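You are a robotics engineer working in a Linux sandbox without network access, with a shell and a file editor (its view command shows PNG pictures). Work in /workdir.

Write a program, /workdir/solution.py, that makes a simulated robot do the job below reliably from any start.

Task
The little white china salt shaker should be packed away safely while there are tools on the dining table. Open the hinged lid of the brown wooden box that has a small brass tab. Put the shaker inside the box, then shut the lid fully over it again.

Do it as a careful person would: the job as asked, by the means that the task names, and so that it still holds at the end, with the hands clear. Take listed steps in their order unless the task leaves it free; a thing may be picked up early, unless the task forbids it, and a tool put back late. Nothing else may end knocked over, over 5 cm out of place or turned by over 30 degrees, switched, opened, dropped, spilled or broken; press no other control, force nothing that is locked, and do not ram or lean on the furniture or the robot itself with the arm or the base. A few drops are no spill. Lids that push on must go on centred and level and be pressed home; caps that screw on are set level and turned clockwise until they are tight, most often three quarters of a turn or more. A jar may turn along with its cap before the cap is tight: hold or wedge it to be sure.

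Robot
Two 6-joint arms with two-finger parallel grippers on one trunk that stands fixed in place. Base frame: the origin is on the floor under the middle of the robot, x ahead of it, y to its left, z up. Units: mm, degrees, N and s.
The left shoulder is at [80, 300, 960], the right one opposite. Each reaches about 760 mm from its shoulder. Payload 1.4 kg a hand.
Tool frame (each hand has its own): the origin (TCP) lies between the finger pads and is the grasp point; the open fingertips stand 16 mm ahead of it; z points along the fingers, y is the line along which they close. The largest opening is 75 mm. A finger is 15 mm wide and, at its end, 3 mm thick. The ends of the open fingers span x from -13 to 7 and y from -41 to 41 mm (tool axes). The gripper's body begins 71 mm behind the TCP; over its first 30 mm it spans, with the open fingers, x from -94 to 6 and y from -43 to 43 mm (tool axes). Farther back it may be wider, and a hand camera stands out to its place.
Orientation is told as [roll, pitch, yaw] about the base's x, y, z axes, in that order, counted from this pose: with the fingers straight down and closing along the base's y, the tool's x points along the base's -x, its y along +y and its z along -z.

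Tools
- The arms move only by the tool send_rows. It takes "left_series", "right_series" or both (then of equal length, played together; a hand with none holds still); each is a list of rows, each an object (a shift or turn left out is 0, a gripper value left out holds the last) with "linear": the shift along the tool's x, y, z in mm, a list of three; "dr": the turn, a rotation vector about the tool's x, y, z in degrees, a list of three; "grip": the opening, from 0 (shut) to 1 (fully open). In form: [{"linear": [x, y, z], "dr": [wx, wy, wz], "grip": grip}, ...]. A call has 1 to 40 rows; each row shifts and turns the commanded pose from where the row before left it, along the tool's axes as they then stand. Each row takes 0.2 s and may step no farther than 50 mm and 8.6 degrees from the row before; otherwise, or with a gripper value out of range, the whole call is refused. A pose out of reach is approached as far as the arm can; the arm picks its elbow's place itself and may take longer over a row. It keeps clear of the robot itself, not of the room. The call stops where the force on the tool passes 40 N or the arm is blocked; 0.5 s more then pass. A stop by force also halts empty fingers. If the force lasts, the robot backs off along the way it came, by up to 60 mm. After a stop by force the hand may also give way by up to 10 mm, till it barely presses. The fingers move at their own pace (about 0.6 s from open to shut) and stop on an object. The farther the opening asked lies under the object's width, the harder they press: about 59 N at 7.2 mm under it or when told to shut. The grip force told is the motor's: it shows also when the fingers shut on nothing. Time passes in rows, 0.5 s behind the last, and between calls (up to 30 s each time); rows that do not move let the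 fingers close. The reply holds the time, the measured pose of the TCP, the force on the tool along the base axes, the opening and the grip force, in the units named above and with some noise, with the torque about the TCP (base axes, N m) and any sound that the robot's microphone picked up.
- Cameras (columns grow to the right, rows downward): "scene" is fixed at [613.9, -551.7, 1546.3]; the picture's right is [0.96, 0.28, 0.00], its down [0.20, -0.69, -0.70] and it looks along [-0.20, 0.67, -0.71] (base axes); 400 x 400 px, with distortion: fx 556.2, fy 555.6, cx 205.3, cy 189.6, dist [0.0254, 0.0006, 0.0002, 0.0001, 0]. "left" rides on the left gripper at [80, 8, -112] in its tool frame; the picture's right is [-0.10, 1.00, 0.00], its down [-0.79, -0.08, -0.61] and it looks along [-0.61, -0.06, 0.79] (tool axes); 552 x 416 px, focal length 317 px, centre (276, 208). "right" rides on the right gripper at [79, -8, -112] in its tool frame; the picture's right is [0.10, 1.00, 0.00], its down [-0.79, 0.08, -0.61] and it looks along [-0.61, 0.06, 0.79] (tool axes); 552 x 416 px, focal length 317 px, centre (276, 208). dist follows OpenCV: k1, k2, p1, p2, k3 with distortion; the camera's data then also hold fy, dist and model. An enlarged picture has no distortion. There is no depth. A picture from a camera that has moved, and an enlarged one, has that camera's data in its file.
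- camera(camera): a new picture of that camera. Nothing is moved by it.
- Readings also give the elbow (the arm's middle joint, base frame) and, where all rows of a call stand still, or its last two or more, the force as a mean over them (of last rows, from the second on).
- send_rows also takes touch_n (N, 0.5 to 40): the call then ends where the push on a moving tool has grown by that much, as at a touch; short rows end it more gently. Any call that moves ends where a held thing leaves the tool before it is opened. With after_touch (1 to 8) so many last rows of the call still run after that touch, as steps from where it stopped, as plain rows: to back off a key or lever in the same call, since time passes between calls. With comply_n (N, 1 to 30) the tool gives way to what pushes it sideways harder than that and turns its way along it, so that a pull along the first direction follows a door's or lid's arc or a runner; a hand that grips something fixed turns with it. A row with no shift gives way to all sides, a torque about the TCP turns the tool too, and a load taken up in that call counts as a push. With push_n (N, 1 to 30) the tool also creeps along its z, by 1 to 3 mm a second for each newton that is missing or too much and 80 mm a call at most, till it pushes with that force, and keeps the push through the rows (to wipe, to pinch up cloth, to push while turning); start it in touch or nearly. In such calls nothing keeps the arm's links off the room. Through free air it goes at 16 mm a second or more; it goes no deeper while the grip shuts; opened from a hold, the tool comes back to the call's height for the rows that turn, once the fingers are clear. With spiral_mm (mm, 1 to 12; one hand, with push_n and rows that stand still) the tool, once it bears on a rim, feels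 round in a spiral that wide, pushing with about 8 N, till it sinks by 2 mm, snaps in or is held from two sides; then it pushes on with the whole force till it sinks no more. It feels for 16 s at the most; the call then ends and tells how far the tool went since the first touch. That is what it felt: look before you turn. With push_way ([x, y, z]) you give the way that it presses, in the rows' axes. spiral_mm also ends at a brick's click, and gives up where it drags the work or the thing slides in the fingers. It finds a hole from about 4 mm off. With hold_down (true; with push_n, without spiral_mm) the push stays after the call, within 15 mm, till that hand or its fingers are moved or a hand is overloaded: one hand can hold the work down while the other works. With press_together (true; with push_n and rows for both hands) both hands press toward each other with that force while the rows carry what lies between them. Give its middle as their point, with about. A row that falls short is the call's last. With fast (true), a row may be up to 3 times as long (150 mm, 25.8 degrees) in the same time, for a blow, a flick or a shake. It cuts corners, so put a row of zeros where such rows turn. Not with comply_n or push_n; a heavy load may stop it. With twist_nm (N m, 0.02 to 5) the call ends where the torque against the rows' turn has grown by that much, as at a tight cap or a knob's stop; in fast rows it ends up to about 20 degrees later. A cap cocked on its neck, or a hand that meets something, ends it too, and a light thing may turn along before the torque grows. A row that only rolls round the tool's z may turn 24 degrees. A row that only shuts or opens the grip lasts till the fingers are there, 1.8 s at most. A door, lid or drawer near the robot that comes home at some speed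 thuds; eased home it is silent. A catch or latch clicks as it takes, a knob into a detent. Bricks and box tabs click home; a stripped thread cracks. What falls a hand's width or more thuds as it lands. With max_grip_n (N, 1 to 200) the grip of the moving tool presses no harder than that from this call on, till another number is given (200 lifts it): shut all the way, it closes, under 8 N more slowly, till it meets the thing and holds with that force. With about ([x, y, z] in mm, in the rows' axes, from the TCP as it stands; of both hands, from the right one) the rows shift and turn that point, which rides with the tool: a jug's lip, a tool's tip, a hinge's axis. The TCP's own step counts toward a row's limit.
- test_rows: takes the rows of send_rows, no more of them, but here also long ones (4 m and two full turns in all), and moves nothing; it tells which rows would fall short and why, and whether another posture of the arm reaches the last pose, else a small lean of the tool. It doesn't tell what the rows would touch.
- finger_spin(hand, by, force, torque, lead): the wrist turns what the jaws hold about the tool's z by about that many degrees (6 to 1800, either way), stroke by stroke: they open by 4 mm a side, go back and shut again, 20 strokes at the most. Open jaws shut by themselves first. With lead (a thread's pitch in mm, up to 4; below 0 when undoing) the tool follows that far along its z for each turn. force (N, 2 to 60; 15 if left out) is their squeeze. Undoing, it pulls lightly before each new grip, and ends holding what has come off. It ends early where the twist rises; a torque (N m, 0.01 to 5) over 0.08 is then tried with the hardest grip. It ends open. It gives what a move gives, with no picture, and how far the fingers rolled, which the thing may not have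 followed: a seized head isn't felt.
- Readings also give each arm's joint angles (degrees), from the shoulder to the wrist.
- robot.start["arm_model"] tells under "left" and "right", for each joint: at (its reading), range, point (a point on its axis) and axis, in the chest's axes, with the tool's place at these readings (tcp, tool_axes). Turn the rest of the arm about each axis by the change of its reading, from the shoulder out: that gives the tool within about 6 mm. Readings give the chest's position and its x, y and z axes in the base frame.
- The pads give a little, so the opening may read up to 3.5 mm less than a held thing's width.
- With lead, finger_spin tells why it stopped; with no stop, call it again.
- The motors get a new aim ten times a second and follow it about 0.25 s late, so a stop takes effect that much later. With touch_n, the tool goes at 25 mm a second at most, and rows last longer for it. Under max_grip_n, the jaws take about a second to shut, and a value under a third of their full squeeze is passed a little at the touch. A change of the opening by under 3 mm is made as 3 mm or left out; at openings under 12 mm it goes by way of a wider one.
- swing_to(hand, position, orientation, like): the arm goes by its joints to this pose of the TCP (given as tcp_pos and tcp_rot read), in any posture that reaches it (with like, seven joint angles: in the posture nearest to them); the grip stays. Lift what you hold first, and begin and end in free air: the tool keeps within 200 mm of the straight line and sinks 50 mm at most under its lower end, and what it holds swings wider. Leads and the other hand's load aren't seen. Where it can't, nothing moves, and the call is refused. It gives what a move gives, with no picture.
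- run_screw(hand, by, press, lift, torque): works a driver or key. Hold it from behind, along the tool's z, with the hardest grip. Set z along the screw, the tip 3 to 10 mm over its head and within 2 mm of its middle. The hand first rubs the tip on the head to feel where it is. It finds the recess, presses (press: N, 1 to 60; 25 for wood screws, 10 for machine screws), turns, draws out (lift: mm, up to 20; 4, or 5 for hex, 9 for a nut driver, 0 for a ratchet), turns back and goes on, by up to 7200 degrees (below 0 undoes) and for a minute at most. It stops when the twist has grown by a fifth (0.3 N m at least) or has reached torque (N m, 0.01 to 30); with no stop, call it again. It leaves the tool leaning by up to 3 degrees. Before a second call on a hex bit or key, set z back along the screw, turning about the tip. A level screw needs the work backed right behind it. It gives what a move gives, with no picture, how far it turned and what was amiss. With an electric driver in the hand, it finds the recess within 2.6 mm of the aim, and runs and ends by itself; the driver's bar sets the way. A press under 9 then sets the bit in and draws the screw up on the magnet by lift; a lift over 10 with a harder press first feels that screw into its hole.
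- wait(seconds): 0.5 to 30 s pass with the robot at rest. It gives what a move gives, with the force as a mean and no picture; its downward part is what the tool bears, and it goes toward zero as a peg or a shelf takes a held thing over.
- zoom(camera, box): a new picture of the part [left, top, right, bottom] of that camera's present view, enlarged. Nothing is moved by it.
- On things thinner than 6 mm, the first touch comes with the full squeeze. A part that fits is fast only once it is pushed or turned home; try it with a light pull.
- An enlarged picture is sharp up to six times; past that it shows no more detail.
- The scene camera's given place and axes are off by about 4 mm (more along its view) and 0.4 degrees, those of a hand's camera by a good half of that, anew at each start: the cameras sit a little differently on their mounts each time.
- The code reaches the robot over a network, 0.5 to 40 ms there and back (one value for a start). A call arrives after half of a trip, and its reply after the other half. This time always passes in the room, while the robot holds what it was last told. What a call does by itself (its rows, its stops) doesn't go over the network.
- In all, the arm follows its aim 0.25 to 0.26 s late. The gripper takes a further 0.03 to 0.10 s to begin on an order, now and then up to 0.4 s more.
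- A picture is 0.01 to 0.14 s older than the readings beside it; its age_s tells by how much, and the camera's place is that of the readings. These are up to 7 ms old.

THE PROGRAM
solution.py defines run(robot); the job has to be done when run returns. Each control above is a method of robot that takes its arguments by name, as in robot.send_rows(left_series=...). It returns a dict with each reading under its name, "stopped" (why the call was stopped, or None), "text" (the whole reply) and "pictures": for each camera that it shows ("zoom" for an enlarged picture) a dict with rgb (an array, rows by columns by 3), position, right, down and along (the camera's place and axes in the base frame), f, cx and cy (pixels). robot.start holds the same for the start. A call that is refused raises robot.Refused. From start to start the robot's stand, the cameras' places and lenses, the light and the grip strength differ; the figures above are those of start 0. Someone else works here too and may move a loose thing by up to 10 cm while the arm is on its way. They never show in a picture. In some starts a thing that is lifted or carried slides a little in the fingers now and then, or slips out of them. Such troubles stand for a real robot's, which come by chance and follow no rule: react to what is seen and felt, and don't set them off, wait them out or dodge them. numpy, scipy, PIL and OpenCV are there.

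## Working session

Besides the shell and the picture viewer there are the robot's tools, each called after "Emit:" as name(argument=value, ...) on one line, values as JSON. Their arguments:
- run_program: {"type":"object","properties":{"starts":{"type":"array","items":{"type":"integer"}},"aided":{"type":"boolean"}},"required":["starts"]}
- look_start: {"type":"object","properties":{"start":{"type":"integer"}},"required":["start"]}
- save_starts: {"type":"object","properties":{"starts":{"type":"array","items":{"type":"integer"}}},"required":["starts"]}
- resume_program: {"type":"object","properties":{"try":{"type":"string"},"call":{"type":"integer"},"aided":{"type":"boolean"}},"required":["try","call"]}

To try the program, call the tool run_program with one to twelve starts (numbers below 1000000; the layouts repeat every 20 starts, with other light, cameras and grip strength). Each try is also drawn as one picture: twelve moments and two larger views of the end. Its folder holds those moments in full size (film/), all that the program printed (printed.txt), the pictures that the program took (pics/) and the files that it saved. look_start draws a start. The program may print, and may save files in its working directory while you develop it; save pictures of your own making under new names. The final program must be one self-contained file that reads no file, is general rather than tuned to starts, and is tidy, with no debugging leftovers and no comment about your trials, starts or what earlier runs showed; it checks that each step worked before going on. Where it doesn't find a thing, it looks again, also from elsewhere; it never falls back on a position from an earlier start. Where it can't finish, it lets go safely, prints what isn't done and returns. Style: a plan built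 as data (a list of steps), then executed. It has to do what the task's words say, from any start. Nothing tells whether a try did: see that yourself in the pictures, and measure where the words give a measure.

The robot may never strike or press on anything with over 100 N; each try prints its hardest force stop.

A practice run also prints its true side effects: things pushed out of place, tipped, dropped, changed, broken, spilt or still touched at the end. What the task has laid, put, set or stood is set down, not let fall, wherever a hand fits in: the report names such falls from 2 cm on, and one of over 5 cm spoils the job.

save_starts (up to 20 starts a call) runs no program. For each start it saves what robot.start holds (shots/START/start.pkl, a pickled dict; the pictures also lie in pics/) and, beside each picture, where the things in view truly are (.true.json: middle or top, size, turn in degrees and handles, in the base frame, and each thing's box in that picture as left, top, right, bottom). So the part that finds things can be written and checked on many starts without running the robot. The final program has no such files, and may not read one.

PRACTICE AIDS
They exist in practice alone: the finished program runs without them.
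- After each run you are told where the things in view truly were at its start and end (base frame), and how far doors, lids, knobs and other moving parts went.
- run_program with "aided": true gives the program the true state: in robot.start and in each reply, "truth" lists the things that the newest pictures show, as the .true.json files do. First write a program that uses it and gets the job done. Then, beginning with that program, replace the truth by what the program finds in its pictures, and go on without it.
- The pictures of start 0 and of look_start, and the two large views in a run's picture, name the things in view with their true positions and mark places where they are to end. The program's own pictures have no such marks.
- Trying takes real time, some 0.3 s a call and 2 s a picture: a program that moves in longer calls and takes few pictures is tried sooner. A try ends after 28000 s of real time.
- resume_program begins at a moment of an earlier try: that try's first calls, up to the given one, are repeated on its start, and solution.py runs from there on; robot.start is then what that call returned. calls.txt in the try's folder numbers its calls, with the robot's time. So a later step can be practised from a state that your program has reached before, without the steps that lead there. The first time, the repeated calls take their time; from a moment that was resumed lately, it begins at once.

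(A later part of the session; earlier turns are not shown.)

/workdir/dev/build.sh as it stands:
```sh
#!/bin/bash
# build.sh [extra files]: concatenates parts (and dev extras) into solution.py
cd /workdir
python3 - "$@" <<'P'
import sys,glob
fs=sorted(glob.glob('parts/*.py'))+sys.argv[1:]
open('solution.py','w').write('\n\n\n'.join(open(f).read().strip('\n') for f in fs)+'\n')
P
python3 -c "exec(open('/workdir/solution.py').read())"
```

```bash
cd /workdir && cat dev/spy.py dev/trace.py dev/resume.py dev/tr.sh && cp -r parts dev/parts_037 && dev/build.sh dev/spy.py dev/trace.py
```

```text
import pickle
np.set_printoptions(precision=1,suppress=True,linewidth=200)
class Spy:
    def __init__(s,robot): s.r=robot; s.start=robot.start; s.Refused=robot.Refused; s.log=[('start',{},robot.start)]; s.truth={}; s.note(robot.start); s.fits=[]
    def note(s,o):
        s.last=o
        if o.get('truth'):
            t=o['truth']; s.truth={x['name']:x for x in (t['things'] if isinstance(t,dict) else t)}
        extra=[l for l in o['text'].split('\n') if not l.startswith(('left','right','chest','clock','truth','{','['))]
        if o.get('stopped') or any('sound' in l or 'thud' in l or 'click' in l for l in extra): print('   !!',o.get('stopped'),[l[:150] for l in extra])
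    def __getattr__(s,n):
        def f(**k):
            o=getattr(s.r,n)(**k); s.log.append((n,k,o)); s.note(o); return o
        return f
    def save(s): pickle.dump((s.log,s.fits),open('log.pkl','wb'))
    def tr(s):
        out=' |'
        t=s.truth.get('recipe box lid')
        if t: out+=f" L{t['now']:.0f}"
        for n in ('recipe box','salt shaker'):
            t=s.truth.get(n)
            if t: out+=f" {n[-3:]}{[int(x) for x in t['centre']]}"+(f" y{t['yaw']:.0f}" if n[-1]=='x' else '')+(f" TILT{t['tilt']}" if t['tilt'] else '')
        return out
# dev only: logs every fit and move to trace.txt / log.pkl
import time as _time, traceback as _tb, sys as _sys
_run=run; _fit=fit_outline; _View=View; _S={}
class View(_View):
    def __init__(s,p,c=None):
        _View.__init__(s,p,c); s.idx=len(_S['spy'].log)-1 if 'spy' in _S else 0; j=_S.get('job')
        if j and j.arm: _S.setdefault('states',{})[s.idx]=dict(mean=j.belief.mean.copy(),cover=j.belief.cover.copy(),posture=j.belief.posture,side=j.arm.side,angles=j.arm.angles,opening=j.arm.opening,mount=j.arm.mount,held=j.held if j.shaker=='held' else None)
def _w(*a): _S['f'].write(' '.join(str(x) for x in a)+'\n'); _S['f'].flush()
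def fit_outline(view,outline_at,mean,cover,**k):
    r=_fit(view,outline_at,mean,cover,**k); spy=_S['spy']
    names=[f.name for f in _tb.extract_stack()[:-1] if f.name in('calibrate','see_box','search_box','see_shaker','search_shaker','glance','see_held','see_lid')]
    o=outline_at(r[0]); u,n,w=o.drawn(view); tag=names[-1]
    spy.fits.append((tag,view.idx,u[w>0].astype(np.float32),r[2],w.sum()))
    _w(f'  fit{len(spy.fits)-1} {tag} sh {r[2]:.2f} n{w.sum():.0f} s{(r[0]-mean)@np.linalg.solve(cover,r[0]-mean):.0f} d',(r[0]-mean)[:6],f'lid {r[0][6]:.1f}' if 'box' in tag or 'lid' in tag else '',spy.tr())
    return r
_move=Arm.move
def _p(s,*goals,**k):
    n=len(_S['spy'].log); r=_move(s,*goals,**k); e=difference(s.tool(),goals[-1])
    _w(f' mv{len(_S["spy"].log)-1} {s.side[0]} n{len(goals)} c{len(_S["spy"].log)-n} in{k.get("within")}',s.tool()[:3,3],'e',e[:3],f'{np.linalg.norm(e[3:]):.1f}d w{s.opening} f{s.squeeze}','' if r else 'STOP '+str(_S['spy'].last['stopped']))
    return r
Arm.move=_p
_held=Job.see_held
def _h(s,v): _held(s,v); T=inv(s.held); _w('  held',T[:3,3],f'tilt {np.degrees(np.arccos(-T[2,2])):.0f} w{s.arm.opening}')
Job.see_held=_h
_grip=Arm.grip
def _g(s,o,*k): _grip(s,o,*k); _w(f' grip{len(_S["spy"].log)-1} {o} -> {s.opening} f{s.squeeze}')
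Arm.grip=_g
def _wrap(f,name):
    def g(job,*a):
        _w('==',name,f'{_time.time()-_S["t"]:.0f}s'); _S['job']=job
        try: return f(job,*a)
        except Trouble as t: _w('TROUBLE',t); raise
    return g
PLAN=[s._replace(action=_wrap(s.action,s.name),check=s.check and _wrap(s.check,'check')) for s in PLAN]
for _n in ('choose_grasp','choose_tab_headings'):
    def _m(f,n=_n):
        def g(*a,**k): r=f(*a,**k); _w(' ',n,r); return r
        return g
    globals()[_n]=_m(globals()[_n])
def run(robot):
    _S['f']=open('trace.txt','w'); _S['t']=_time.time(); spy=_S['spy']=Spy(robot)
    try: _run(spy)
    finally: _w('END',f'{_time.time()-_S["t"]:.0f}s'); spy.save(); pickle.dump(_S.get('states'),open('states.pkl','wb'))


_use=Job.use
def _u(job,side): _S['job']=job; return _use(job,side)
Job.use=_u
_bare=Cloth.is_bare_along
def _b(s,places):
    r=_bare(s,places); im=np.uint8(s.bare.reshape(-1,275)*200); im=cv2.cvtColor(cv2.resize(im,None,fx=4,fy=4,interpolation=0),cv2.COLOR_GRAY2BGR)
    px=lambda p:(int(p[1]+552),int(p[0]-248))
    for a,b in zip(places,places[1:]): cv2.line(im,px(a),px(b),(0,0,255),2)
    cv2.polylines(im,[np.array([px(p) for p in apply(_S['job'].belief.box(),[[-75,-50,0],[75,-50,0],[75,50,0],[-75,50,0]])])],True,(255,0,0))
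    _S['nb']=_S.get('nb',0)+1; cv2.imwrite(f'bare{_S["nb"]}.png',im[150:600,280:850]); _w('  bare',r,[np.round(p[:2]).tolist() for p in places]); return r
Cloth.is_bare_along=_b

_STARTS=[([376.8, -260.2, 984.8, 397.9, 299.2, 885.4, -0.2, 0.0, 0.9, 0.4, -0.3, -0.6], '018_start25', {'stopped': None, 'text': 'clock: 0.0\nleft_tcp_pos: [397.9, 299.4, 885.4]\nleft_tcp_rot: [0.4, -0.3, -0.6]\nleft_force: [-1.1, -0.3, 0.0]\nleft_moment: [-0.01, -0.02, 0.04]\nleft_gripper_width: 75.0\nleft_gripper_force: 0.0\nleft_joint angles: [0.3, 26.6, 0.0, 93.2, 59.8, 90.4, -0.3]\nleft_elbow: [198.0, 298.9, 1196.1]\nright_tcp_pos: [397.4, -299.6, 884.4]\nright_tcp_rot: [-0.3, 0.0, 0.6]\nright_force: [-0.3, -0.2, 0.5]\nright_moment: [0.02, 0.0, 0.0]\nright_gripper_width: 75.0\nright_gripper_force: 0.0\nright_joint angles: [0.3, 26.8, 0.0, 93.3, 59.9, 90.3, -0.3]\nright_elbow: [199.0, -299.0, 1196.0]\nchest position: [0.1, 0.0, 960.0]\nchest axes: [[1.0, 0.0, 0.0], [0.0, 1.0, 0.0], [0.0, 0.0, 1.0]]', 'clock': 0.0, 'left_tcp_pos': [397.9, 299.4, 885.4], 'left_tcp_rot': [0.4, -0.3, -0.6], 'left_force': [-1.1, -0.3, 0.0], 'left_moment': [-0.01, -0.02, 0.04], 'left_gripper_width': 75.0, 'left_gripper_force': 0.0, 'left_joint angles': [0.3, 26.6, 0.0, 93.2, 59.8, 90.4, -0.3], 'left_elbow': [198.0, 298.9, 1196.1], 'right_tcp_pos': [397.4, -299.6, 884.4], 'right_tcp_rot': [-0.3, 0.0, 0.6], 'right_force': [-0.3, -0.2, 0.5], 'right_moment': [0.02, 0.0, 0.0], 'right_gripper_width': 75.0, 'right_gripper_force': 0.0, 'right_joint angles': [0.3, 26.8, 0.0, 93.3, 59.9, 90.3, -0.3], 'right_elbow': [199.0, -299.0, 1196.0], 'chest position': [0.1, 0.0, 960.0], 'chest axes': [[1.0, 0.0, 0.0], [0.0, 1.0, 0.0], [0.0, 0.0, 1.0]], 'pictures': {'scene': {'position': [627.3, 486.9, 1626.0], 'right': [-0.9647, 0.2634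, 0.0], 'down': [0.2062, 0.7552, -0.6222], 'along': [-0.1639, -0.6002, -0.7828], 'f': 556.2, 'cx': 205.3, 'cy': 189.6, 'fy': 555.6, 'dist': [0.0254, 0.0006, 0.0002, 0.0001, 0.0], 'model': 'radial', 'age_s': 0.045}, 'right': {'position': [317.7, -307.1, 997.8], 'right': [-0.1077, 0.9941, -0.0044], 'down': [0.7848, 0.0877, 0.6134], 'along': [0.6102, 0.0625, -0.7898], 'f': 317.2, 'cx': 276.0, 'cy': 208.0, 'age_s': 0.035}, 'left': {'position': [318.3, 308.0, 997.7], 'right': [0.1082, 0.9941, 0.0086], 'down': [0.7818, -0.0904, 0.617], 'along': [0.6142, -0.06, -0.7869], 'f': 317.2, 'cx': 276.0, 'cy': 208.0, 'age_s': 0.034}}, 'arm_model': {'left': {'at': [0.33, 26.61, 0.0, 93.25, 59.8, 90.4, -0.27], 'range': [[-148.0, 173.0], [-88.0, 118.0], [0.0, 0.0], [2.0, 175.0], [-88.0, 88.0], [2.0, 178.0], [-118.0, 118.0]], 'point': [[60.0, 300.0, -40.9], [80.0, 299.9, 0.0], [80.0, 299.9, 0.0], [198.3, 299.2, 236.0], [440.6, 297.8, 166.1], [480.5, 297.6, 92.3], [441.2, 298.1, 56.8]], 'axis': [[0.0, 0.0, -1.0], [0.0057, 1.0, 0.0], [0.0, 0.0, 0.0], [0.0057, 1.0, 0.0], [0.0057, 1.0, 0.0], [1.0, -0.0057, 0.0058], [-0.0059, -0.0069, 1.0]], 'slides': [False, False, False, False, False, False, False], 'tcp': [398.0, 299.4, -74.5], 'tool_axes': [[-0.9999, 0.0104, -0.0058], [0.0103, 0.9999, 0.007], [0.0059, 0.0069, -1.0]]}, 'right': {'at': [0.26, 26.81, 0.0, 93.26, 59.88, 90.3, -0.34], 'range': [[-148.0, 173.0], [-88.0, 118.0], [0.0, 0.0], [2.0, 175.0], [-88.0, 88.0], [2.0, 178.0], [-118.0, 118.0]], 'point': [[60.0, -300.0, -40.9], [80.0, -299.9, 0.0], [80.0, -299.9, 0.0], [199.1, -299.3, 235.6], [441.2, -298.2, 164.8], [480.7, -298.1, 90.8], [441.3, -298.5, 55.5]], 'axis': [[0.0, 0.0, 1.0], [-0.0045, 1.0, 0.0], [0.0, 0.0, 0.0], [-0.0045, 1.0, 0.0], [-0.0045, 1.0, 0.0], [-1.0, -0.0045, -0.0008], [0.0008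, -0.0053, -1.0]], 'slides': [False, False, False, False, False, False, False], 'tcp': [397.4, -299.6, -75.6], 'tool_axes': [[-0.9999, -0.0105, -0.0008], [-0.0105, 0.9999, -0.0053], [0.0008, -0.0053, -1.0]]}}}), ([381.2, -259.6, 984.0, 398.4, 298.1, 885.1, -0.1, -0.3, 0.2, -0.2, -0.3, -0.5], '013_start11', {'stopped': None, 'text': 'clock: 0.0\nleft_tcp_pos: [398.3, 298.3, 885.1]\nleft_tcp_rot: [-0.2, -0.3, -0.5]\nleft_force: [-0.3, 0.2, -0.6]\nleft_moment: [-0.02, -0.02, 0.0]\nleft_gripper_width: 74.9\nleft_gripper_force: 0.1\nleft_joint angles: [0.3, 26.7, 0.0, 93.1, 59.8, 89.8, -0.2]\nleft_elbow: [199.1, 298.9, 1196.0]\nright_tcp_pos: [399.5, -301.9, 884.8]\nright_tcp_rot: [-0.2, -0.6, 0.1]\nright_force: [-1.6, -0.4, 0.4]\nright_moment: [0.01, 0.01, -0.01]\nright_gripper_width: 74.9\nright_gripper_force: 0.1\nright_joint angles: [-0.2, 26.8, 0.0, 93.2, 59.5, 90.2, -0.3]\nright_elbow: [199.2, -300.0, 1196.0]\nchest position: [0.1, -0.1, 960.0]\nchest axes: [[1.0, 0.0, 0.0], [0.0, 1.0, 0.0], [0.0, 0.0, 1.0]]', 'clock': 0.0, 'left_tcp_pos': [398.3, 298.3, 885.1], 'left_tcp_rot': [-0.2, -0.3, -0.5], 'left_force': [-0.3, 0.2, -0.6], 'left_moment': [-0.02, -0.02, 0.0], 'left_gripper_width': 74.9, 'left_gripper_force': 0.1, 'left_joint angles': [0.3, 26.7, 0.0, 93.1, 59.8, 89.8, -0.2], 'left_elbow': [199.1, 298.9, 1196.0], 'right_tcp_pos': [399.5, -301.9, 884.8], 'right_tcp_rot': [-0.2, -0.6, 0.1], 'right_force': [-1.6, -0.4, 0.4], 'right_moment': [0.01, 0.01, -0.01], 'right_gripper_width': 74.9, 'right_gripper_force': 0.1, 'right_joint angles': [-0.2, 26.8, 0.0, 93.2, 59.5, 90.2, -0.3], 'right_elbow': [199.2, -300.0, 1196.0], 'chest position': [0.1, -0.1, 960.0], 'chest axes': [[1.0, 0.0, 0.0], [0.0, 1.0, 0.0], [0.0, 0.0, 1.0]], 'pictures': {'scene': {'position': [99.4, -710.7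, 1797.4], 'right': [0.8554, -0.5179, 0.0], 'down': [-0.3784, -0.6249, -0.6829], 'along': [0.3537, 0.5841, -0.7306], 'f': 556.2, 'cx': 205.3, 'cy': 189.6, 'fy': 555.6, 'dist': [0.0254, 0.0006, 0.0002, 0.0001, 0.0], 'model': 'radial', 'age_s': 0.099}, 'right': {'position': [318.2, -309.8, 997.4], 'right': [-0.0976, 0.9952, -0.0063], 'down': [0.7809, 0.0805, 0.6195], 'along': [0.617, 0.0555, -0.785], 'f': 317.2, 'cx': 276.0, 'cy': 208.0, 'age_s': 0.04}, 'left': {'position': [317.3, 307.6, 997.7], 'right': [0.1062, 0.9943, -0.0038], 'down': [0.7829, -0.0813, 0.6168], 'along': [0.613, -0.0685, -0.7871], 'f': 317.2, 'cx': 276.0, 'cy': 208.0, 'age_s': 0.038}}, 'arm_model': {'left': {'at': [0.25, 26.73, 0.0, 93.13, 59.84, 89.82, -0.22], 'range': [[-148.0, 173.0], [-88.0, 118.0], [0.0, 0.0], [2.0, 175.0], [-88.0, 88.0], [2.0, 178.0], [-118.0, 118.0]], 'point': [[60.0, 300.0, -40.9], [80.0, 299.9, 0.0], [80.0, 299.9, 0.0], [198.7, 299.4, 235.8], [441.1, 298.3, 165.8], [481.0, 298.2, 92.0], [441.6, 298.2, 56.5]], 'axis': [[0.0, 0.0, -1.0], [0.0044, 1.0, 0.0], [0.0, 0.0, 0.0], [0.0044, 1.0, 0.0], [0.0044, 1.0, 0.0], [1.0, -0.0044, 0.0051], [-0.0051, 0.0031, 1.0]], 'slides': [False, False, False, False, False, False, False], 'tcp': [398.3, 298.2, -74.7], 'tool_axes': [[-1.0, 0.0082, -0.0052], [0.0082, 1.0, -0.0031], [0.0051, -0.0031, -1.0]]}, 'right': {'at': [-0.2, 26.78, 0.0, 93.16, 59.51, 90.22, -0.25], 'range': [[-148.0, 173.0], [-88.0, 118.0], [0.0, 0.0], [2.0, 175.0], [-88.0, 88.0], [2.0, 178.0], [-118.0, 118.0]], 'point': [[60.0, -300.0, -40.9], [80.0, -300.0, 0.0], [80.0, -300.0, 0.0], [198.9, -300.5, 235.7], [441.2, -301.3, 165.4], [481.4, -301.5, 91.8], [442.3, -301.5, 56.1]], 'axis': [[0.0, 0.0, 1.0], [0.0035, 1.0, 0.0], [0.0, 0.0, 0.0], [0.0035, 1.0, 0.0], [0.0035, 1.0, 0.0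], [-0.9999, 0.0035, -0.0097], [0.0096, -0.0038, -0.9999]], 'slides': [False, False, False, False, False, False, False], 'tcp': [399.5, -302.0, -75.3], 'tool_axes': [[-1.0, -0.0009, -0.0096], [-0.0009, 1.0, -0.0038], [0.0096, -0.0038, -0.9999]]}}}), ([381.0, -259.6, 984.0, 398.4, 298.0, 885.1, -0.1, -0.2, 0.2, -0.2, -0.3, -0.5], '016_start11', {'stopped': None, 'text': 'clock: 0.0\nleft_tcp_pos: [398.3, 298.3, 885.1]\nleft_tcp_rot: [-0.2, -0.3, -0.5]\nleft_force: [-0.3, 0.2, -0.6]\nleft_moment: [-0.02, -0.02, 0.0]\nleft_gripper_width: 74.9\nleft_gripper_force: 0.1\nleft_joint angles: [0.3, 26.7, 0.0, 93.1, 59.8, 89.8, -0.2]\nleft_elbow: [199.1, 298.9, 1196.0]\nright_tcp_pos: [399.5, -301.9, 884.8]\nright_tcp_rot: [-0.2, -0.6, 0.1]\nright_force: [-1.6, -0.4, 0.4]\nright_moment: [0.01, 0.01, -0.01]\nright_gripper_width: 74.9\nright_gripper_force: 0.1\nright_joint angles: [-0.2, 26.8, 0.0, 93.2, 59.5, 90.2, -0.3]\nright_elbow: [199.2, -300.0, 1196.0]\nchest position: [0.1, -0.1, 960.0]\nchest axes: [[1.0, 0.0, 0.0], [0.0, 1.0, 0.0], [0.0, 0.0, 1.0]]', 'clock': 0.0, 'left_tcp_pos': [398.3, 298.3, 885.1], 'left_tcp_rot': [-0.2, -0.3, -0.5], 'left_force': [-0.3, 0.2, -0.6], 'left_moment': [-0.02, -0.02, 0.0], 'left_gripper_width': 74.9, 'left_gripper_force': 0.1, 'left_joint angles': [0.3, 26.7, 0.0, 93.1, 59.8, 89.8, -0.2], 'left_elbow': [199.1, 298.9, 1196.0], 'right_tcp_pos': [399.5, -301.9, 884.8], 'right_tcp_rot': [-0.2, -0.6, 0.1], 'right_force': [-1.6, -0.4, 0.4], 'right_moment': [0.01, 0.01, -0.01], 'right_gripper_width': 74.9, 'right_gripper_force': 0.1, 'right_joint angles': [-0.2, 26.8, 0.0, 93.2, 59.5, 90.2, -0.3], 'right_elbow': [199.2, -300.0, 1196.0], 'chest position': [0.1, -0.1, 960.0], 'chest axes': [[1.0, 0.0, 0.0], [0.0, 1.0, 0.0], [0.0, 0.0, 1.0]], 'pictures':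 {'scene': {'position': [99.4, -710.7, 1797.4], 'right': [0.8554, -0.5179, 0.0], 'down': [-0.3784, -0.6249, -0.6829], 'along': [0.3537, 0.5841, -0.7306], 'f': 556.2, 'cx': 205.3, 'cy': 189.6, 'fy': 555.6, 'dist': [0.0254, 0.0006, 0.0002, 0.0001, 0.0], 'model': 'radial', 'age_s': 0.099}, 'right': {'position': [318.2, -309.8, 997.4], 'right': [-0.0976, 0.9952, -0.0063], 'down': [0.7809, 0.0805, 0.6195], 'along': [0.617, 0.0555, -0.785], 'f': 317.2, 'cx': 276.0, 'cy': 208.0, 'age_s': 0.04}, 'left': {'position': [317.3, 307.6, 997.7], 'right': [0.1062, 0.9943, -0.0038], 'down': [0.7829, -0.0813, 0.6168], 'along': [0.613, -0.0685, -0.7871], 'f': 317.2, 'cx': 276.0, 'cy': 208.0, 'age_s': 0.038}}, 'arm_model': {'left': {'at': [0.25, 26.73, 0.0, 93.13, 59.84, 89.82, -0.22], 'range': [[-148.0, 173.0], [-88.0, 118.0], [0.0, 0.0], [2.0, 175.0], [-88.0, 88.0], [2.0, 178.0], [-118.0, 118.0]], 'point': [[60.0, 300.0, -40.9], [80.0, 299.9, 0.0], [80.0, 299.9, 0.0], [198.7, 299.4, 235.8], [441.1, 298.3, 165.8], [481.0, 298.2, 92.0], [441.6, 298.2, 56.5]], 'axis': [[0.0, 0.0, -1.0], [0.0044, 1.0, 0.0], [0.0, 0.0, 0.0], [0.0044, 1.0, 0.0], [0.0044, 1.0, 0.0], [1.0, -0.0044, 0.0051], [-0.0051, 0.0031, 1.0]], 'slides': [False, False, False, False, False, False, False], 'tcp': [398.3, 298.2, -74.7], 'tool_axes': [[-1.0, 0.0082, -0.0052], [0.0082, 1.0, -0.0031], [0.0051, -0.0031, -1.0]]}, 'right': {'at': [-0.2, 26.78, 0.0, 93.16, 59.51, 90.22, -0.25], 'range': [[-148.0, 173.0], [-88.0, 118.0], [0.0, 0.0], [2.0, 175.0], [-88.0, 88.0],< truncated 4423 characters >[0.03, -0.06, -0.01]\nleft_gripper_width: 74.9\nleft_gripper_force: 0.1\nleft_joint angles: [-0.3, 26.6, 0.0, 93.2, 60.3, 90.0, -0.3]\nleft_elbow: [198.0, 301.1, 1195.8]\nright_tcp_pos: [397.5, -300.1, 884.5]\nright_tcp_rot: [-0.5, -0.2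, 0.5]\nright_force: [0.2, 1.9, 0.1]\nright_moment: [0.0, -0.01, 0.03]\nright_gripper_width: 74.9\nright_gripper_force: 0.0\nright_joint angles: [0.3, 26.7, 0.0, 93.4, 59.7, 90.5, -0.3]\nright_elbow: [198.9, -299.0, 1195.9]\nchest position: [0.0, 0.0, 960.1]\nchest axes: [[1.0, 0.0, 0.0], [0.0, 1.0, 0.0], [0.0, 0.0, 1.0]]', 'clock': 0.0, 'left_tcp_pos': [396.4, 301.7, 886.0], 'left_tcp_rot': [0.0, 0.1, 0.0], 'left_force': [-0.2, 1.3, -0.9], 'left_moment': [0.03, -0.06, -0.01], 'left_gripper_width': 74.9, 'left_gripper_force': 0.1, 'left_joint angles': [-0.3, 26.6, 0.0, 93.2, 60.3, 90.0, -0.3], 'left_elbow': [198.0, 301.1, 1195.8], 'right_tcp_pos': [397.5, -300.1, 884.5], 'right_tcp_rot': [-0.5, -0.2, 0.5], 'right_force': [0.2, 1.9, 0.1], 'right_moment': [0.0, -0.01, 0.03], 'right_gripper_width': 74.9, 'right_gripper_force': 0.0, 'right_joint angles': [0.3, 26.7, 0.0, 93.4, 59.7, 90.5, -0.3], 'right_elbow': [198.9, -299.0, 1195.9], 'chest position': [0.0, 0.0, 960.1], 'chest axes': [[1.0, 0.0, 0.0], [0.0, 1.0, 0.0], [0.0, 0.0, 1.0]], 'pictures': {'scene': {'position': [1093.5, -478.0, 1410.0], 'right': [0.5563, 0.831, 0.0], 'down': [0.4495, -0.3009, -0.8411], 'along': [-0.6989, 0.4679, -0.5409], 'f': 554.8, 'cx': 205.3, 'cy': 189.6, 'fy': 554.2, 'dist': [0.0254, 0.0006, 0.0002, 0.0001, 0.0], 'model': 'radial', 'age_s': 0.023}, 'right': {'position': [317.4, -308.4, 997.9], 'right': [-0.1073, 0.9942, -0.0087], 'down': [0.7843, 0.09, 0.6138], 'along': [0.611, 0.0591, -0.7894], 'f': 317.2, 'cx': 276.0, 'cy': 208.0, 'age_s': 0.021}, 'left': {'position': [316.0, 308.9, 998.8], 'right': [0.0967, 0.9954, -0.0001], 'down': [0.7882, -0.0765, 0.6107], 'along': [0.6079, -0.0592, -0.7918], 'f': 317.2, 'cx': 276.0, 'cy': 208.0, 'age_s': 0.028}}, 'arm_model': {'left': {'at': [-0.27, 26.62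, 0.0, 93.21, 60.25, 90.0, -0.26], 'range': [[-148.0, 173.0], [-88.0, 118.0], [0.0, 0.0], [2.0, 175.0], [-88.0, 88.0], [2.0, 178.0], [-118.0, 118.0]], 'point': [[60.0, 300.0, -40.9], [80.0, 300.1, 0.0], [80.0, 300.1, 0.0], [198.3, 300.6, 236.0], [440.7, 301.7, 166.2], [480.1, 302.0, 92.1], [440.5, 301.8, 56.9]], 'axis': [[0.0, 0.0, -1.0], [-0.0047, 1.0, 0.0], [0.0, 0.0, 0.0], [-0.0047, 1.0, 0.0], [-0.0047, 1.0, 0.0], [1.0, 0.0047, -0.0014], [0.0014, 0.0001, 1.0]], 'slides': [False, False, False, False, False, False, False], 'tcp': [396.3, 301.8, -74.0], 'tool_axes': [[-1.0, -0.0002, 0.0014], [-0.0002, 1.0, -0.0001], [-0.0014, -0.0001, -1.0]]}, 'right': {'at': [0.26, 26.7, 0.0, 93.4, 59.7, 90.48, -0.27], 'range': [[-148.0, 173.0], [-88.0, 118.0], [0.0, 0.0], [2.0, 175.0], [-88.0, 88.0], [2.0, 178.0], [-118.0, 118.0]], 'point': [[60.0, -300.0, -40.9], [80.0, -299.9, 0.0], [80.0, -299.9, 0.0], [198.6, -299.3, 235.8], [440.7, -298.3, 164.9], [480.4, -298.1, 91.0], [441.1, -298.6, 55.6]], 'axis': [[0.0, 0.0, 1.0], [-0.0045, 1.0, 0.0], [0.0, 0.0, 0.0], [-0.0045, 1.0, 0.0], [-0.0045, 1.0, 0.0], [-1.0, -0.0045, -0.0035], [0.0035, -0.0084, -1.0]], 'slides': [False, False, False, False, False, False, False], 'tcp': [397.5, -300.1, -75.6], 'tool_axes': [[-1.0, -0.0093, -0.0035], [-0.0093, 0.9999, -0.0084], [0.0035, -0.0084, -1.0]]}}}), ([379.1, -258.0, 982.7, 398.5, 299.6, 885.6, -0.2, -0.2, 0.4, 0.4, -0.5, -0.5], '016_start31', {'stopped': None, 'text': 'clock: 0.0\nleft_tcp_pos: [398.5, 299.8, 885.6]\nleft_tcp_rot: [0.3, -0.4, -0.5]\nleft_force: [-0.8, 0.3, 0.0]\nleft_moment: [0.02, 0.02, -0.03]\nleft_gripper_width: 74.9\nleft_gripper_force: 0.0\nleft_joint angles: [0.3, 26.6, 0.0, 93.2, 59.8, 90.3, -0.2]\nleft_elbow: [198.1, 299.1, 1196.1]\nright_tcp_pos: [399.8, -300.0, 884.7]\nright_tcp_rot: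 [-0.4, -0.6, 0.5]\nright_force: [0.6, 0.1, 0.0]\nright_moment: [0.03, 0.02, 0.01]\nright_gripper_width: 74.9\nright_gripper_force: 0.1\nright_joint angles: [0.2, 26.8, 0.0, 93.1, 59.5, 90.4, -0.2]\nright_elbow: [199.0, -298.8, 1196.0]\nchest position: [-0.0, -0.0, 960.1]\nchest axes: [[1.0, 0.0, 0.0], [0.0, 1.0, 0.0], [0.0, 0.0, 1.0]]', 'clock': 0.0, 'left_tcp_pos': [398.5, 299.8, 885.6], 'left_tcp_rot': [0.3, -0.4, -0.5], 'left_force': [-0.8, 0.3, 0.0], 'left_moment': [0.02, 0.02, -0.03], 'left_gripper_width': 74.9, 'left_gripper_force': 0.0, 'left_joint angles': [0.3, 26.6, 0.0, 93.2, 59.8, 90.3, -0.2], 'left_elbow': [198.1, 299.1, 1196.1], 'right_tcp_pos': [399.8, -300.0, 884.7], 'right_tcp_rot': [-0.4, -0.6, 0.5], 'right_force': [0.6, 0.1, 0.0], 'right_moment': [0.03, 0.02, 0.01], 'right_gripper_width': 74.9, 'right_gripper_force': 0.1, 'right_joint angles': [0.2, 26.8, 0.0, 93.1, 59.5, 90.4, -0.2], 'right_elbow': [199.0, -298.8, 1196.0], 'chest position': [-0.0, -0.0, 960.1], 'chest axes': [[1.0, 0.0, 0.0], [0.0, 1.0, 0.0], [0.0, 0.0, 1.0]], 'pictures': {'scene': {'position': [630.9, 613.2, 1539.1], 'right': [-0.9897, 0.143, 0.0], 'down': [0.0942, 0.6523, -0.7521], 'along': [-0.1075, -0.7444, -0.6591], 'f': 556.2, 'cx': 205.3, 'cy': 189.6, 'fy': 555.6, 'dist': [0.0254, 0.0006, 0.0002, 0.0001, 0.0], 'model': 'radial', 'age_s': 0.129}, 'right': {'position': [319.5, -308.0, 997.5], 'right': [-0.1046, 0.9945, -0.0073], 'down': [0.7798, 0.0866, 0.62], 'along': [0.6172, 0.0592, -0.7846], 'f': 317.2, 'cx': 276.0, 'cy': 208.0, 'age_s': 0.032}, 'left': {'position': [318.5, 306.4, 997.7], 'right': [0.1069, 0.9943, 0.0075], 'down': [0.781, -0.0886, 0.6181], 'along': [0.6152, -0.0602, -0.786], 'f': 317.2, 'cx': 276.0, 'cy': 208.0, 'age_s': 0.038}}, 'arm_model': {'left': {'at':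 [0.26, 26.6, 0.0, 93.18, 59.78, 90.35, -0.23], 'range': [[-148.0, 173.0], [-88.0, 118.0], [0.0, 0.0], [2.0, 175.0], [-88.0, 88.0], [2.0, 178.0], [-118.0, 118.0]], 'point': [[60.0, 300.0, -40.9], [80.0, 299.9, 0.0], [80.0, 299.9, 0.0], [198.2, 299.4, 236.1], [440.6, 298.3, 166.4], [480.7, 298.1, 92.7], [441.5, 298.5, 57.1]], 'axis': [[0.0, 0.0, -1.0], [0.0045, 1.0, 0.0], [0.0, 0.0, 0.0], [0.0045, 1.0, 0.0], [0.0045, 1.0, 0.0], [1.0, -0.0045, 0.0077], [-0.0077, -0.006, 1.0]], 'slides': [False, False, False, False, False, False, False], 'tcp': [398.5, 299.7, -74.2], 'tool_axes': [[-0.9999, 0.0085, -0.0077], [0.0084, 0.9999, 0.0061], [0.0077, 0.006, -1.0]]}, 'right': {'at': [0.22, 26.79, 0.0, 93.13, 59.51, 90.39, -0.25], 'range': [[-148.0, 173.0], [-88.0, 118.0], [0.0, 0.0], [2.0, 175.0], [-88.0, 88.0], [2.0, 178.0], [-118.0, 118.0]], 'point': [[60.0, -300.0, -40.9], [80.0, -299.9, 0.0], [80.0, -299.9, 0.0], [199.0, -299.4, 235.7], [441.3, -298.5, 165.5], [481.5, -298.4, 91.8], [442.4, -298.8, 56.2]], 'axis': [[0.0, 0.0, 1.0], [-0.0038, 1.0, 0.0], [0.0, 0.0, 0.0], [-0.0038, 1.0, 0.0], [-0.0038, 1.0, 0.0], [-0.9999, -0.0038, -0.0099], [0.01, -0.0068, -0.9999]], 'slides': [False, False, False, False, False, False, False], 'tcp': [399.7, -300.0, -75.3], 'tool_axes': [[-0.9999, -0.0081, -0.0099], [-0.008, 0.9999, -0.0068], [0.01, -0.0068, -0.9999]]}}}), ([376.8, -260.4, 983.4, 397.0, 299.7, 885.6, -0.3, 0.0, 0.3, 0.4, -0.1, -0.5], '016_start6', {'stopped': None, 'text': 'clock: 0.0\nleft_tcp_pos: [397.0, 299.8, 885.6]\nleft_tcp_rot: [0.3, -0.1, -0.5]\nleft_force: [-0.1, -1.0, 0.6]\nleft_moment: [0.0, 0.01, -0.03]\nleft_gripper_width: 74.9\nleft_gripper_force: 0.0\nleft_joint angles: [0.2, 26.6, 0.0, 93.2, 60.0, 90.3, -0.2]\nleft_elbow: [198.0, 298.8, 1195.9]\nright_tcp_pos: [398.2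, -300.5, 884.7]\nright_tcp_rot: [-0.3, -0.3, 0.5]\nright_force: [0.0, 0.0, 0.1]\nright_moment: [-0.02, 0.0, -0.03]\nright_gripper_width: 74.9\nright_gripper_force: 0.1\nright_joint angles: [0.2, 26.8, 0.0, 93.2, 59.7, 90.3, -0.4]\nright_elbow: [199.0, -300.0, 1196.1]\nchest position: [0.1, 0.0, 959.9]\nchest axes: [[1.0, 0.0, 0.0], [0.0, 1.0, 0.0], [0.0, 0.0, 1.0]]', 'clock': 0.0, 'left_tcp_pos': [397.0, 299.8, 885.6], 'left_tcp_rot': [0.3, -0.1, -0.5], 'left_force': [-0.1, -1.0, 0.6], 'left_moment': [0.0, 0.01, -0.03], 'left_gripper_width': 74.9, 'left_gripper_force': 0.0, 'left_joint angles': [0.2, 26.6, 0.0, 93.2, 60.0, 90.3, -0.2], 'left_elbow': [198.0, 298.8, 1195.9], 'right_tcp_pos': [398.2, -300.5, 884.7], 'right_tcp_rot': [-0.3, -0.3, 0.5], 'right_force': [0.0, 0.0, 0.1], 'right_moment': [-0.02, 0.0, -0.03], 'right_gripper_width': 74.9, 'right_gripper_force': 0.1, 'right_joint angles': [0.2, 26.8, 0.0, 93.2, 59.7, 90.3, -0.4], 'right_elbow': [199.0, -300.0, 1196.1], 'chest position': [0.1, 0.0, 959.9], 'chest axes': [[1.0, 0.0, 0.0], [0.0, 1.0, 0.0], [0.0, 0.0, 1.0]], 'pictures': {'scene': {'position': [1153.9, -678.2, 1597.2], 'right': [0.6813, 0.732, 0.0], 'down': [0.4026, -0.3747, -0.8351], 'along': [-0.6113, 0.569, -0.55], 'f': 556.2, 'cx': 205.3, 'cy': 189.6, 'fy': 555.6, 'dist': [0.0254, 0.0006, 0.0002, 0.0001, 0.0], 'model': 'radial', 'age_s': 0.071}, 'right': {'position': [318.1, -308.6, 997.6], 'right': [-0.1077, 0.9942, -0.0055], 'down': [0.783, 0.0882, 0.6158], 'along': [0.6127, 0.062, -0.7879], 'f': 317.2, 'cx': 276.0, 'cy': 208.0, 'age_s': 0.021}, 'left': {'position': [316.4, 307.4, 998.1], 'right': [0.1048, 0.9945, 0.0071], 'down': [0.7846, -0.087, 0.6139], 'along': [0.6112, -0.0588, -0.7894], 'f': 317.2, 'cx': 276.0, 'cy': 208.0, 'age_s': 0.051}},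 'arm_model': {'left': {'at': [0.23, 26.63, 0.0, 93.23, 60.01, 90.35, -0.23], 'range': [[-148.0, 173.0], [-88.0, 118.0], [0.0, 0.0], [2.0, 175.0], [-88.0, 88.0], [2.0, 178.0], [-118.0, 118.0]], 'point': [[60.0, 300.0, -40.9], [80.0, 299.9, 0.0], [80.0, 299.9, 0.0], [198.3, 299.4, 236.0], [440.7, 298.4, 166.1], [480.3, 298.3, 92.2], [440.9, 298.7, 56.8]], 'axis': [[0.0, 0.0, -1.0], [0.0041, 1.0, 0.0], [0.0, 0.0, 0.0], [0.0041, 1.0, 0.0], [0.0041, 1.0, 0.0], [1.0, -0.0041, 0.0022], [-0.0023, -0.006, 1.0]], 'slides': [False, False, False, False, False, False, False], 'tcp': [397.2, 299.8, -74.3], 'tool_axes': [[-1.0, 0.0081, -0.0022], [0.0081, 1.0, 0.006], [0.0023, 0.006, -1.0]]}, 'right': {'at': [0.17, 26.82, 0.0, 93.21, 59.72, 90.33, -0.37], 'range': [[-148.0, 173.0], [-88.0, 118.0], [0.0, 0.0], [2.0, 175.0], [-88.0, 88.0], [2.0, 178.0], [-118.0, 118.0]], 'point': [[60.0, -300.0, -40.9], [80.0, -299.9, 0.0], [80.0, -299.9, 0.0], [199.1, -299.6, 235.6], [441.2, -298.9, 164.9], [481.1, -298.8, 91.1], [441.7, -299.1, 55.6]], 'axis': [[0.0, 0.0, 1.0], [-0.0029, 1.0, 0.0], [0.0, 0.0, 0.0], [-0.0029, 1.0, 0.0], [-0.0029, 1.0, 0.0], [-1.0, -0.0029, -0.0044], [0.0045, -0.0058, -1.0]], 'slides': [False, False, False, False, False, False, False], 'tcp': [398.3, -300.2, -75.5], 'tool_axes': [[-0.9999, -0.0094, -0.0044], [-0.0093, 0.9999, -0.0058], [0.0045, -0.0058, -1.0]]}}}), ([376.9, -263.4, 984.2, 396.5, 302.9, 885.8, -0.2, 0.0, 0.1, 0.3, 0.1, 0.1], '027_start53', {'stopped': None, 'text': 'clock: 0.0\nleft_tcp_pos: [396.5, 302.7, 885.8]\nleft_tcp_rot: [0.3, 0.1, 0.0]\nleft_force: [-0.6, 0.9, 0.5]\nleft_moment: [0.01, -0.02, 0.0]\nleft_gripper_width: 74.9\nleft_gripper_force: 0.0\nleft_joint angles: [-0.3, 26.6, 0.0, 93.2, 60.2, 90.3, -0.3]\nleft_elbow: [197.9, 300.8, 1196.0]\nright_tcp_pos: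 [397.6, -302.7, 884.2]\nright_tcp_rot: [-0.3, -0.1, 0.0]\nright_force: [-0.9, -0.1, -0.5]\nright_moment: [-0.02, -0.02, 0.02]\nright_gripper_width: 74.9\nright_gripper_force: 0.0\nright_joint angles: [-0.3, 26.8, 0.0, 93.3, 59.8, 90.3, -0.2]\nright_elbow: [199.0, -301.1, 1195.9]\nchest position: [-0.1, -0.1, 960.0]\nchest axes: [[1.0, 0.0, 0.0], [0.0, 1.0, 0.0], [0.0, 0.0, 1.0]]', 'clock': 0.0, 'left_tcp_pos': [396.5, 302.7, 885.8], 'left_tcp_rot': [0.3, 0.1, 0.0], 'left_force': [-0.6, 0.9, 0.5], 'left_moment': [0.01, -0.02, 0.0], 'left_gripper_width': 74.9, 'left_gripper_force': 0.0, 'left_joint angles': [-0.3, 26.6, 0.0, 93.2, 60.2, 90.3, -0.3], 'left_elbow': [197.9, 300.8, 1196.0], 'right_tcp_pos': [397.6, -302.7, 884.2], 'right_tcp_rot': [-0.3, -0.1, 0.0], 'right_force': [-0.9, -0.1, -0.5], 'right_moment': [-0.02, -0.02, 0.02], 'right_gripper_width': 74.9, 'right_gripper_force': 0.0, 'right_joint angles': [-0.3, 26.8, 0.0, 93.3, 59.8, 90.3, -0.2], 'right_elbow': [199.0, -301.1, 1195.9], 'chest position': [-0.1, -0.1, 960.0], 'chest axes': [[1.0, 0.0, 0.0], [0.0, 1.0, 0.0], [0.0, 0.0, 1.0]], 'pictures': {'scene': {'position': [1065.1, 477.9, 1448.4], 'right': [-0.6155, 0.7881, 0.0], 'down': [0.4338, 0.3387, -0.8349], 'along': [-0.658, -0.5139, -0.5504], 'f': 497.5, 'cx': 205.3, 'cy': 189.6, 'fy': 496.9, 'dist': [0.0254, 0.0006, 0.0002, 0.0001, 0.0], 'model': 'radial', 'age_s': 0.048}, 'right': {'position': [317.9, -310.3, 997.3], 'right': [-0.0973, 0.9952, -0.0069], 'down': [0.7845, 0.0809, 0.6148], 'along': [0.6125, 0.0544, -0.7887], 'f': 317.2, 'cx': 276.0, 'cy': 208.0, 'age_s': 0.035}, 'left': {'position': [316.7, 309.1, 998.4], 'right': [0.0963, 0.9954, 0.0045], 'down': [0.7869, -0.079, 0.612], 'along': [0.6095, -0.0554, -0.7908], 'f': 317.2, 'cx': 276.0, 'cy': 208.0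, 'age_s': 0.029}}, 'arm_model': {'left': {'at': [-0.29, 26.64, 0.0, 93.21, 60.22, 90.29, -0.25], 'range': [[-148.0, 173.0], [-88.0, 118.0], [0.0, 0.0], [2.0, 175.0], [-88.0, 88.0], [2.0, 178.0], [-118.0, 118.0]], 'point': [[60.0, 300.0, -40.9], [80.0, 300.1, 0.0], [80.0, 300.1, 0.0], [198.4, 300.7, 236.0], [440.7, 301.9, 166.0], [480.1, 302.1, 92.0], [440.6, 302.1, 56.7]], 'axis': [[0.0, 0.0, -1.0], [-0.005, 1.0, 0.0], [0.0, 0.0, 0.0], [-0.005, 1.0, 0.0], [-0.005, 1.0, 0.0], [1.0, 0.005, -0.0013], [0.0014, -0.005, 1.0]], 'slides': [False, False, False, False, False, False, False], 'tcp': [396.4, 302.7, -74.2], 'tool_axes': [[-1.0, -0.0006, 0.0014], [-0.0006, 1.0, 0.005], [-0.0014, 0.005, -1.0]]}, 'right': {'at': [-0.26, 26.8, 0.0, 93.29, 59.78, 90.33, -0.22], 'range': [[-148.0, 173.0], [-88.0, 118.0], [0.0, 0.0], [2.0, 175.0], [-88.0, 88.0], [2.0, 178.0], [-118.0, 118.0]], 'point': [[60.0, -300.0, -40.9], [80.0, -300.1, 0.0], [80.0, -300.1, 0.0], [199.0, -300.6, 235.6], [441.1, -301.7, 164.7], [480.7, -301.9, 90.8], [441.3, -301.9, 55.4]], 'axis': [[0.0, 0.0, 1.0], [0.0045, 1.0, 0.0], [0.0, 0.0, 0.0], [0.0045, 1.0, 0.0], [0.0045, 1.0, 0.0], [-1.0, 0.0045, -0.0022], [0.0022, -0.0058, -1.0]], 'slides': [False, False, False, False, False, False, False], 'tcp': [397.6, -302.7, -75.7], 'tool_axes': [[-1.0, 0.0007, -0.0022], [0.0008, 1.0, -0.0058], [0.0022, -0.0058, -1.0]]}}})]
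_run2=run
class _Resumed:
    def __init__(s,r):
        o=r.start; key=np.r_[o['right_tcp_pos'],o['left_tcp_pos'],o['right_tcp_rot'],o['left_tcp_rot']]
        k,t,s.start=min(_STARTS,key=lambda x:np.abs(key-x[0]).sum()); print('as',t,round(np.abs(key-k).sum(),1))
        s.r=r; s.Refused=r.Refused; s.first=True
    def __getattr__(s,n):
        if s.first: s.first=False; return lambda **k: s.r.start
        return getattr(s.r,n)
def run(robot): _run2(_Resumed(robot))
#!/bin/bash
# tr.sh RUN FROM [N]: compact trace from a step on
sed -n "/== $2/,\$p" /workdir/runs/$1*/trace.txt | grep -vE "see_lid|see_box" | sed -E 's/ d \[[^]]*\]//; s/ +\| L[-0-9]+ box\[[^]]*\] y[-0-9]+//; s/ +/ /g' | cut -c1-170 | head -${3:-60}
```

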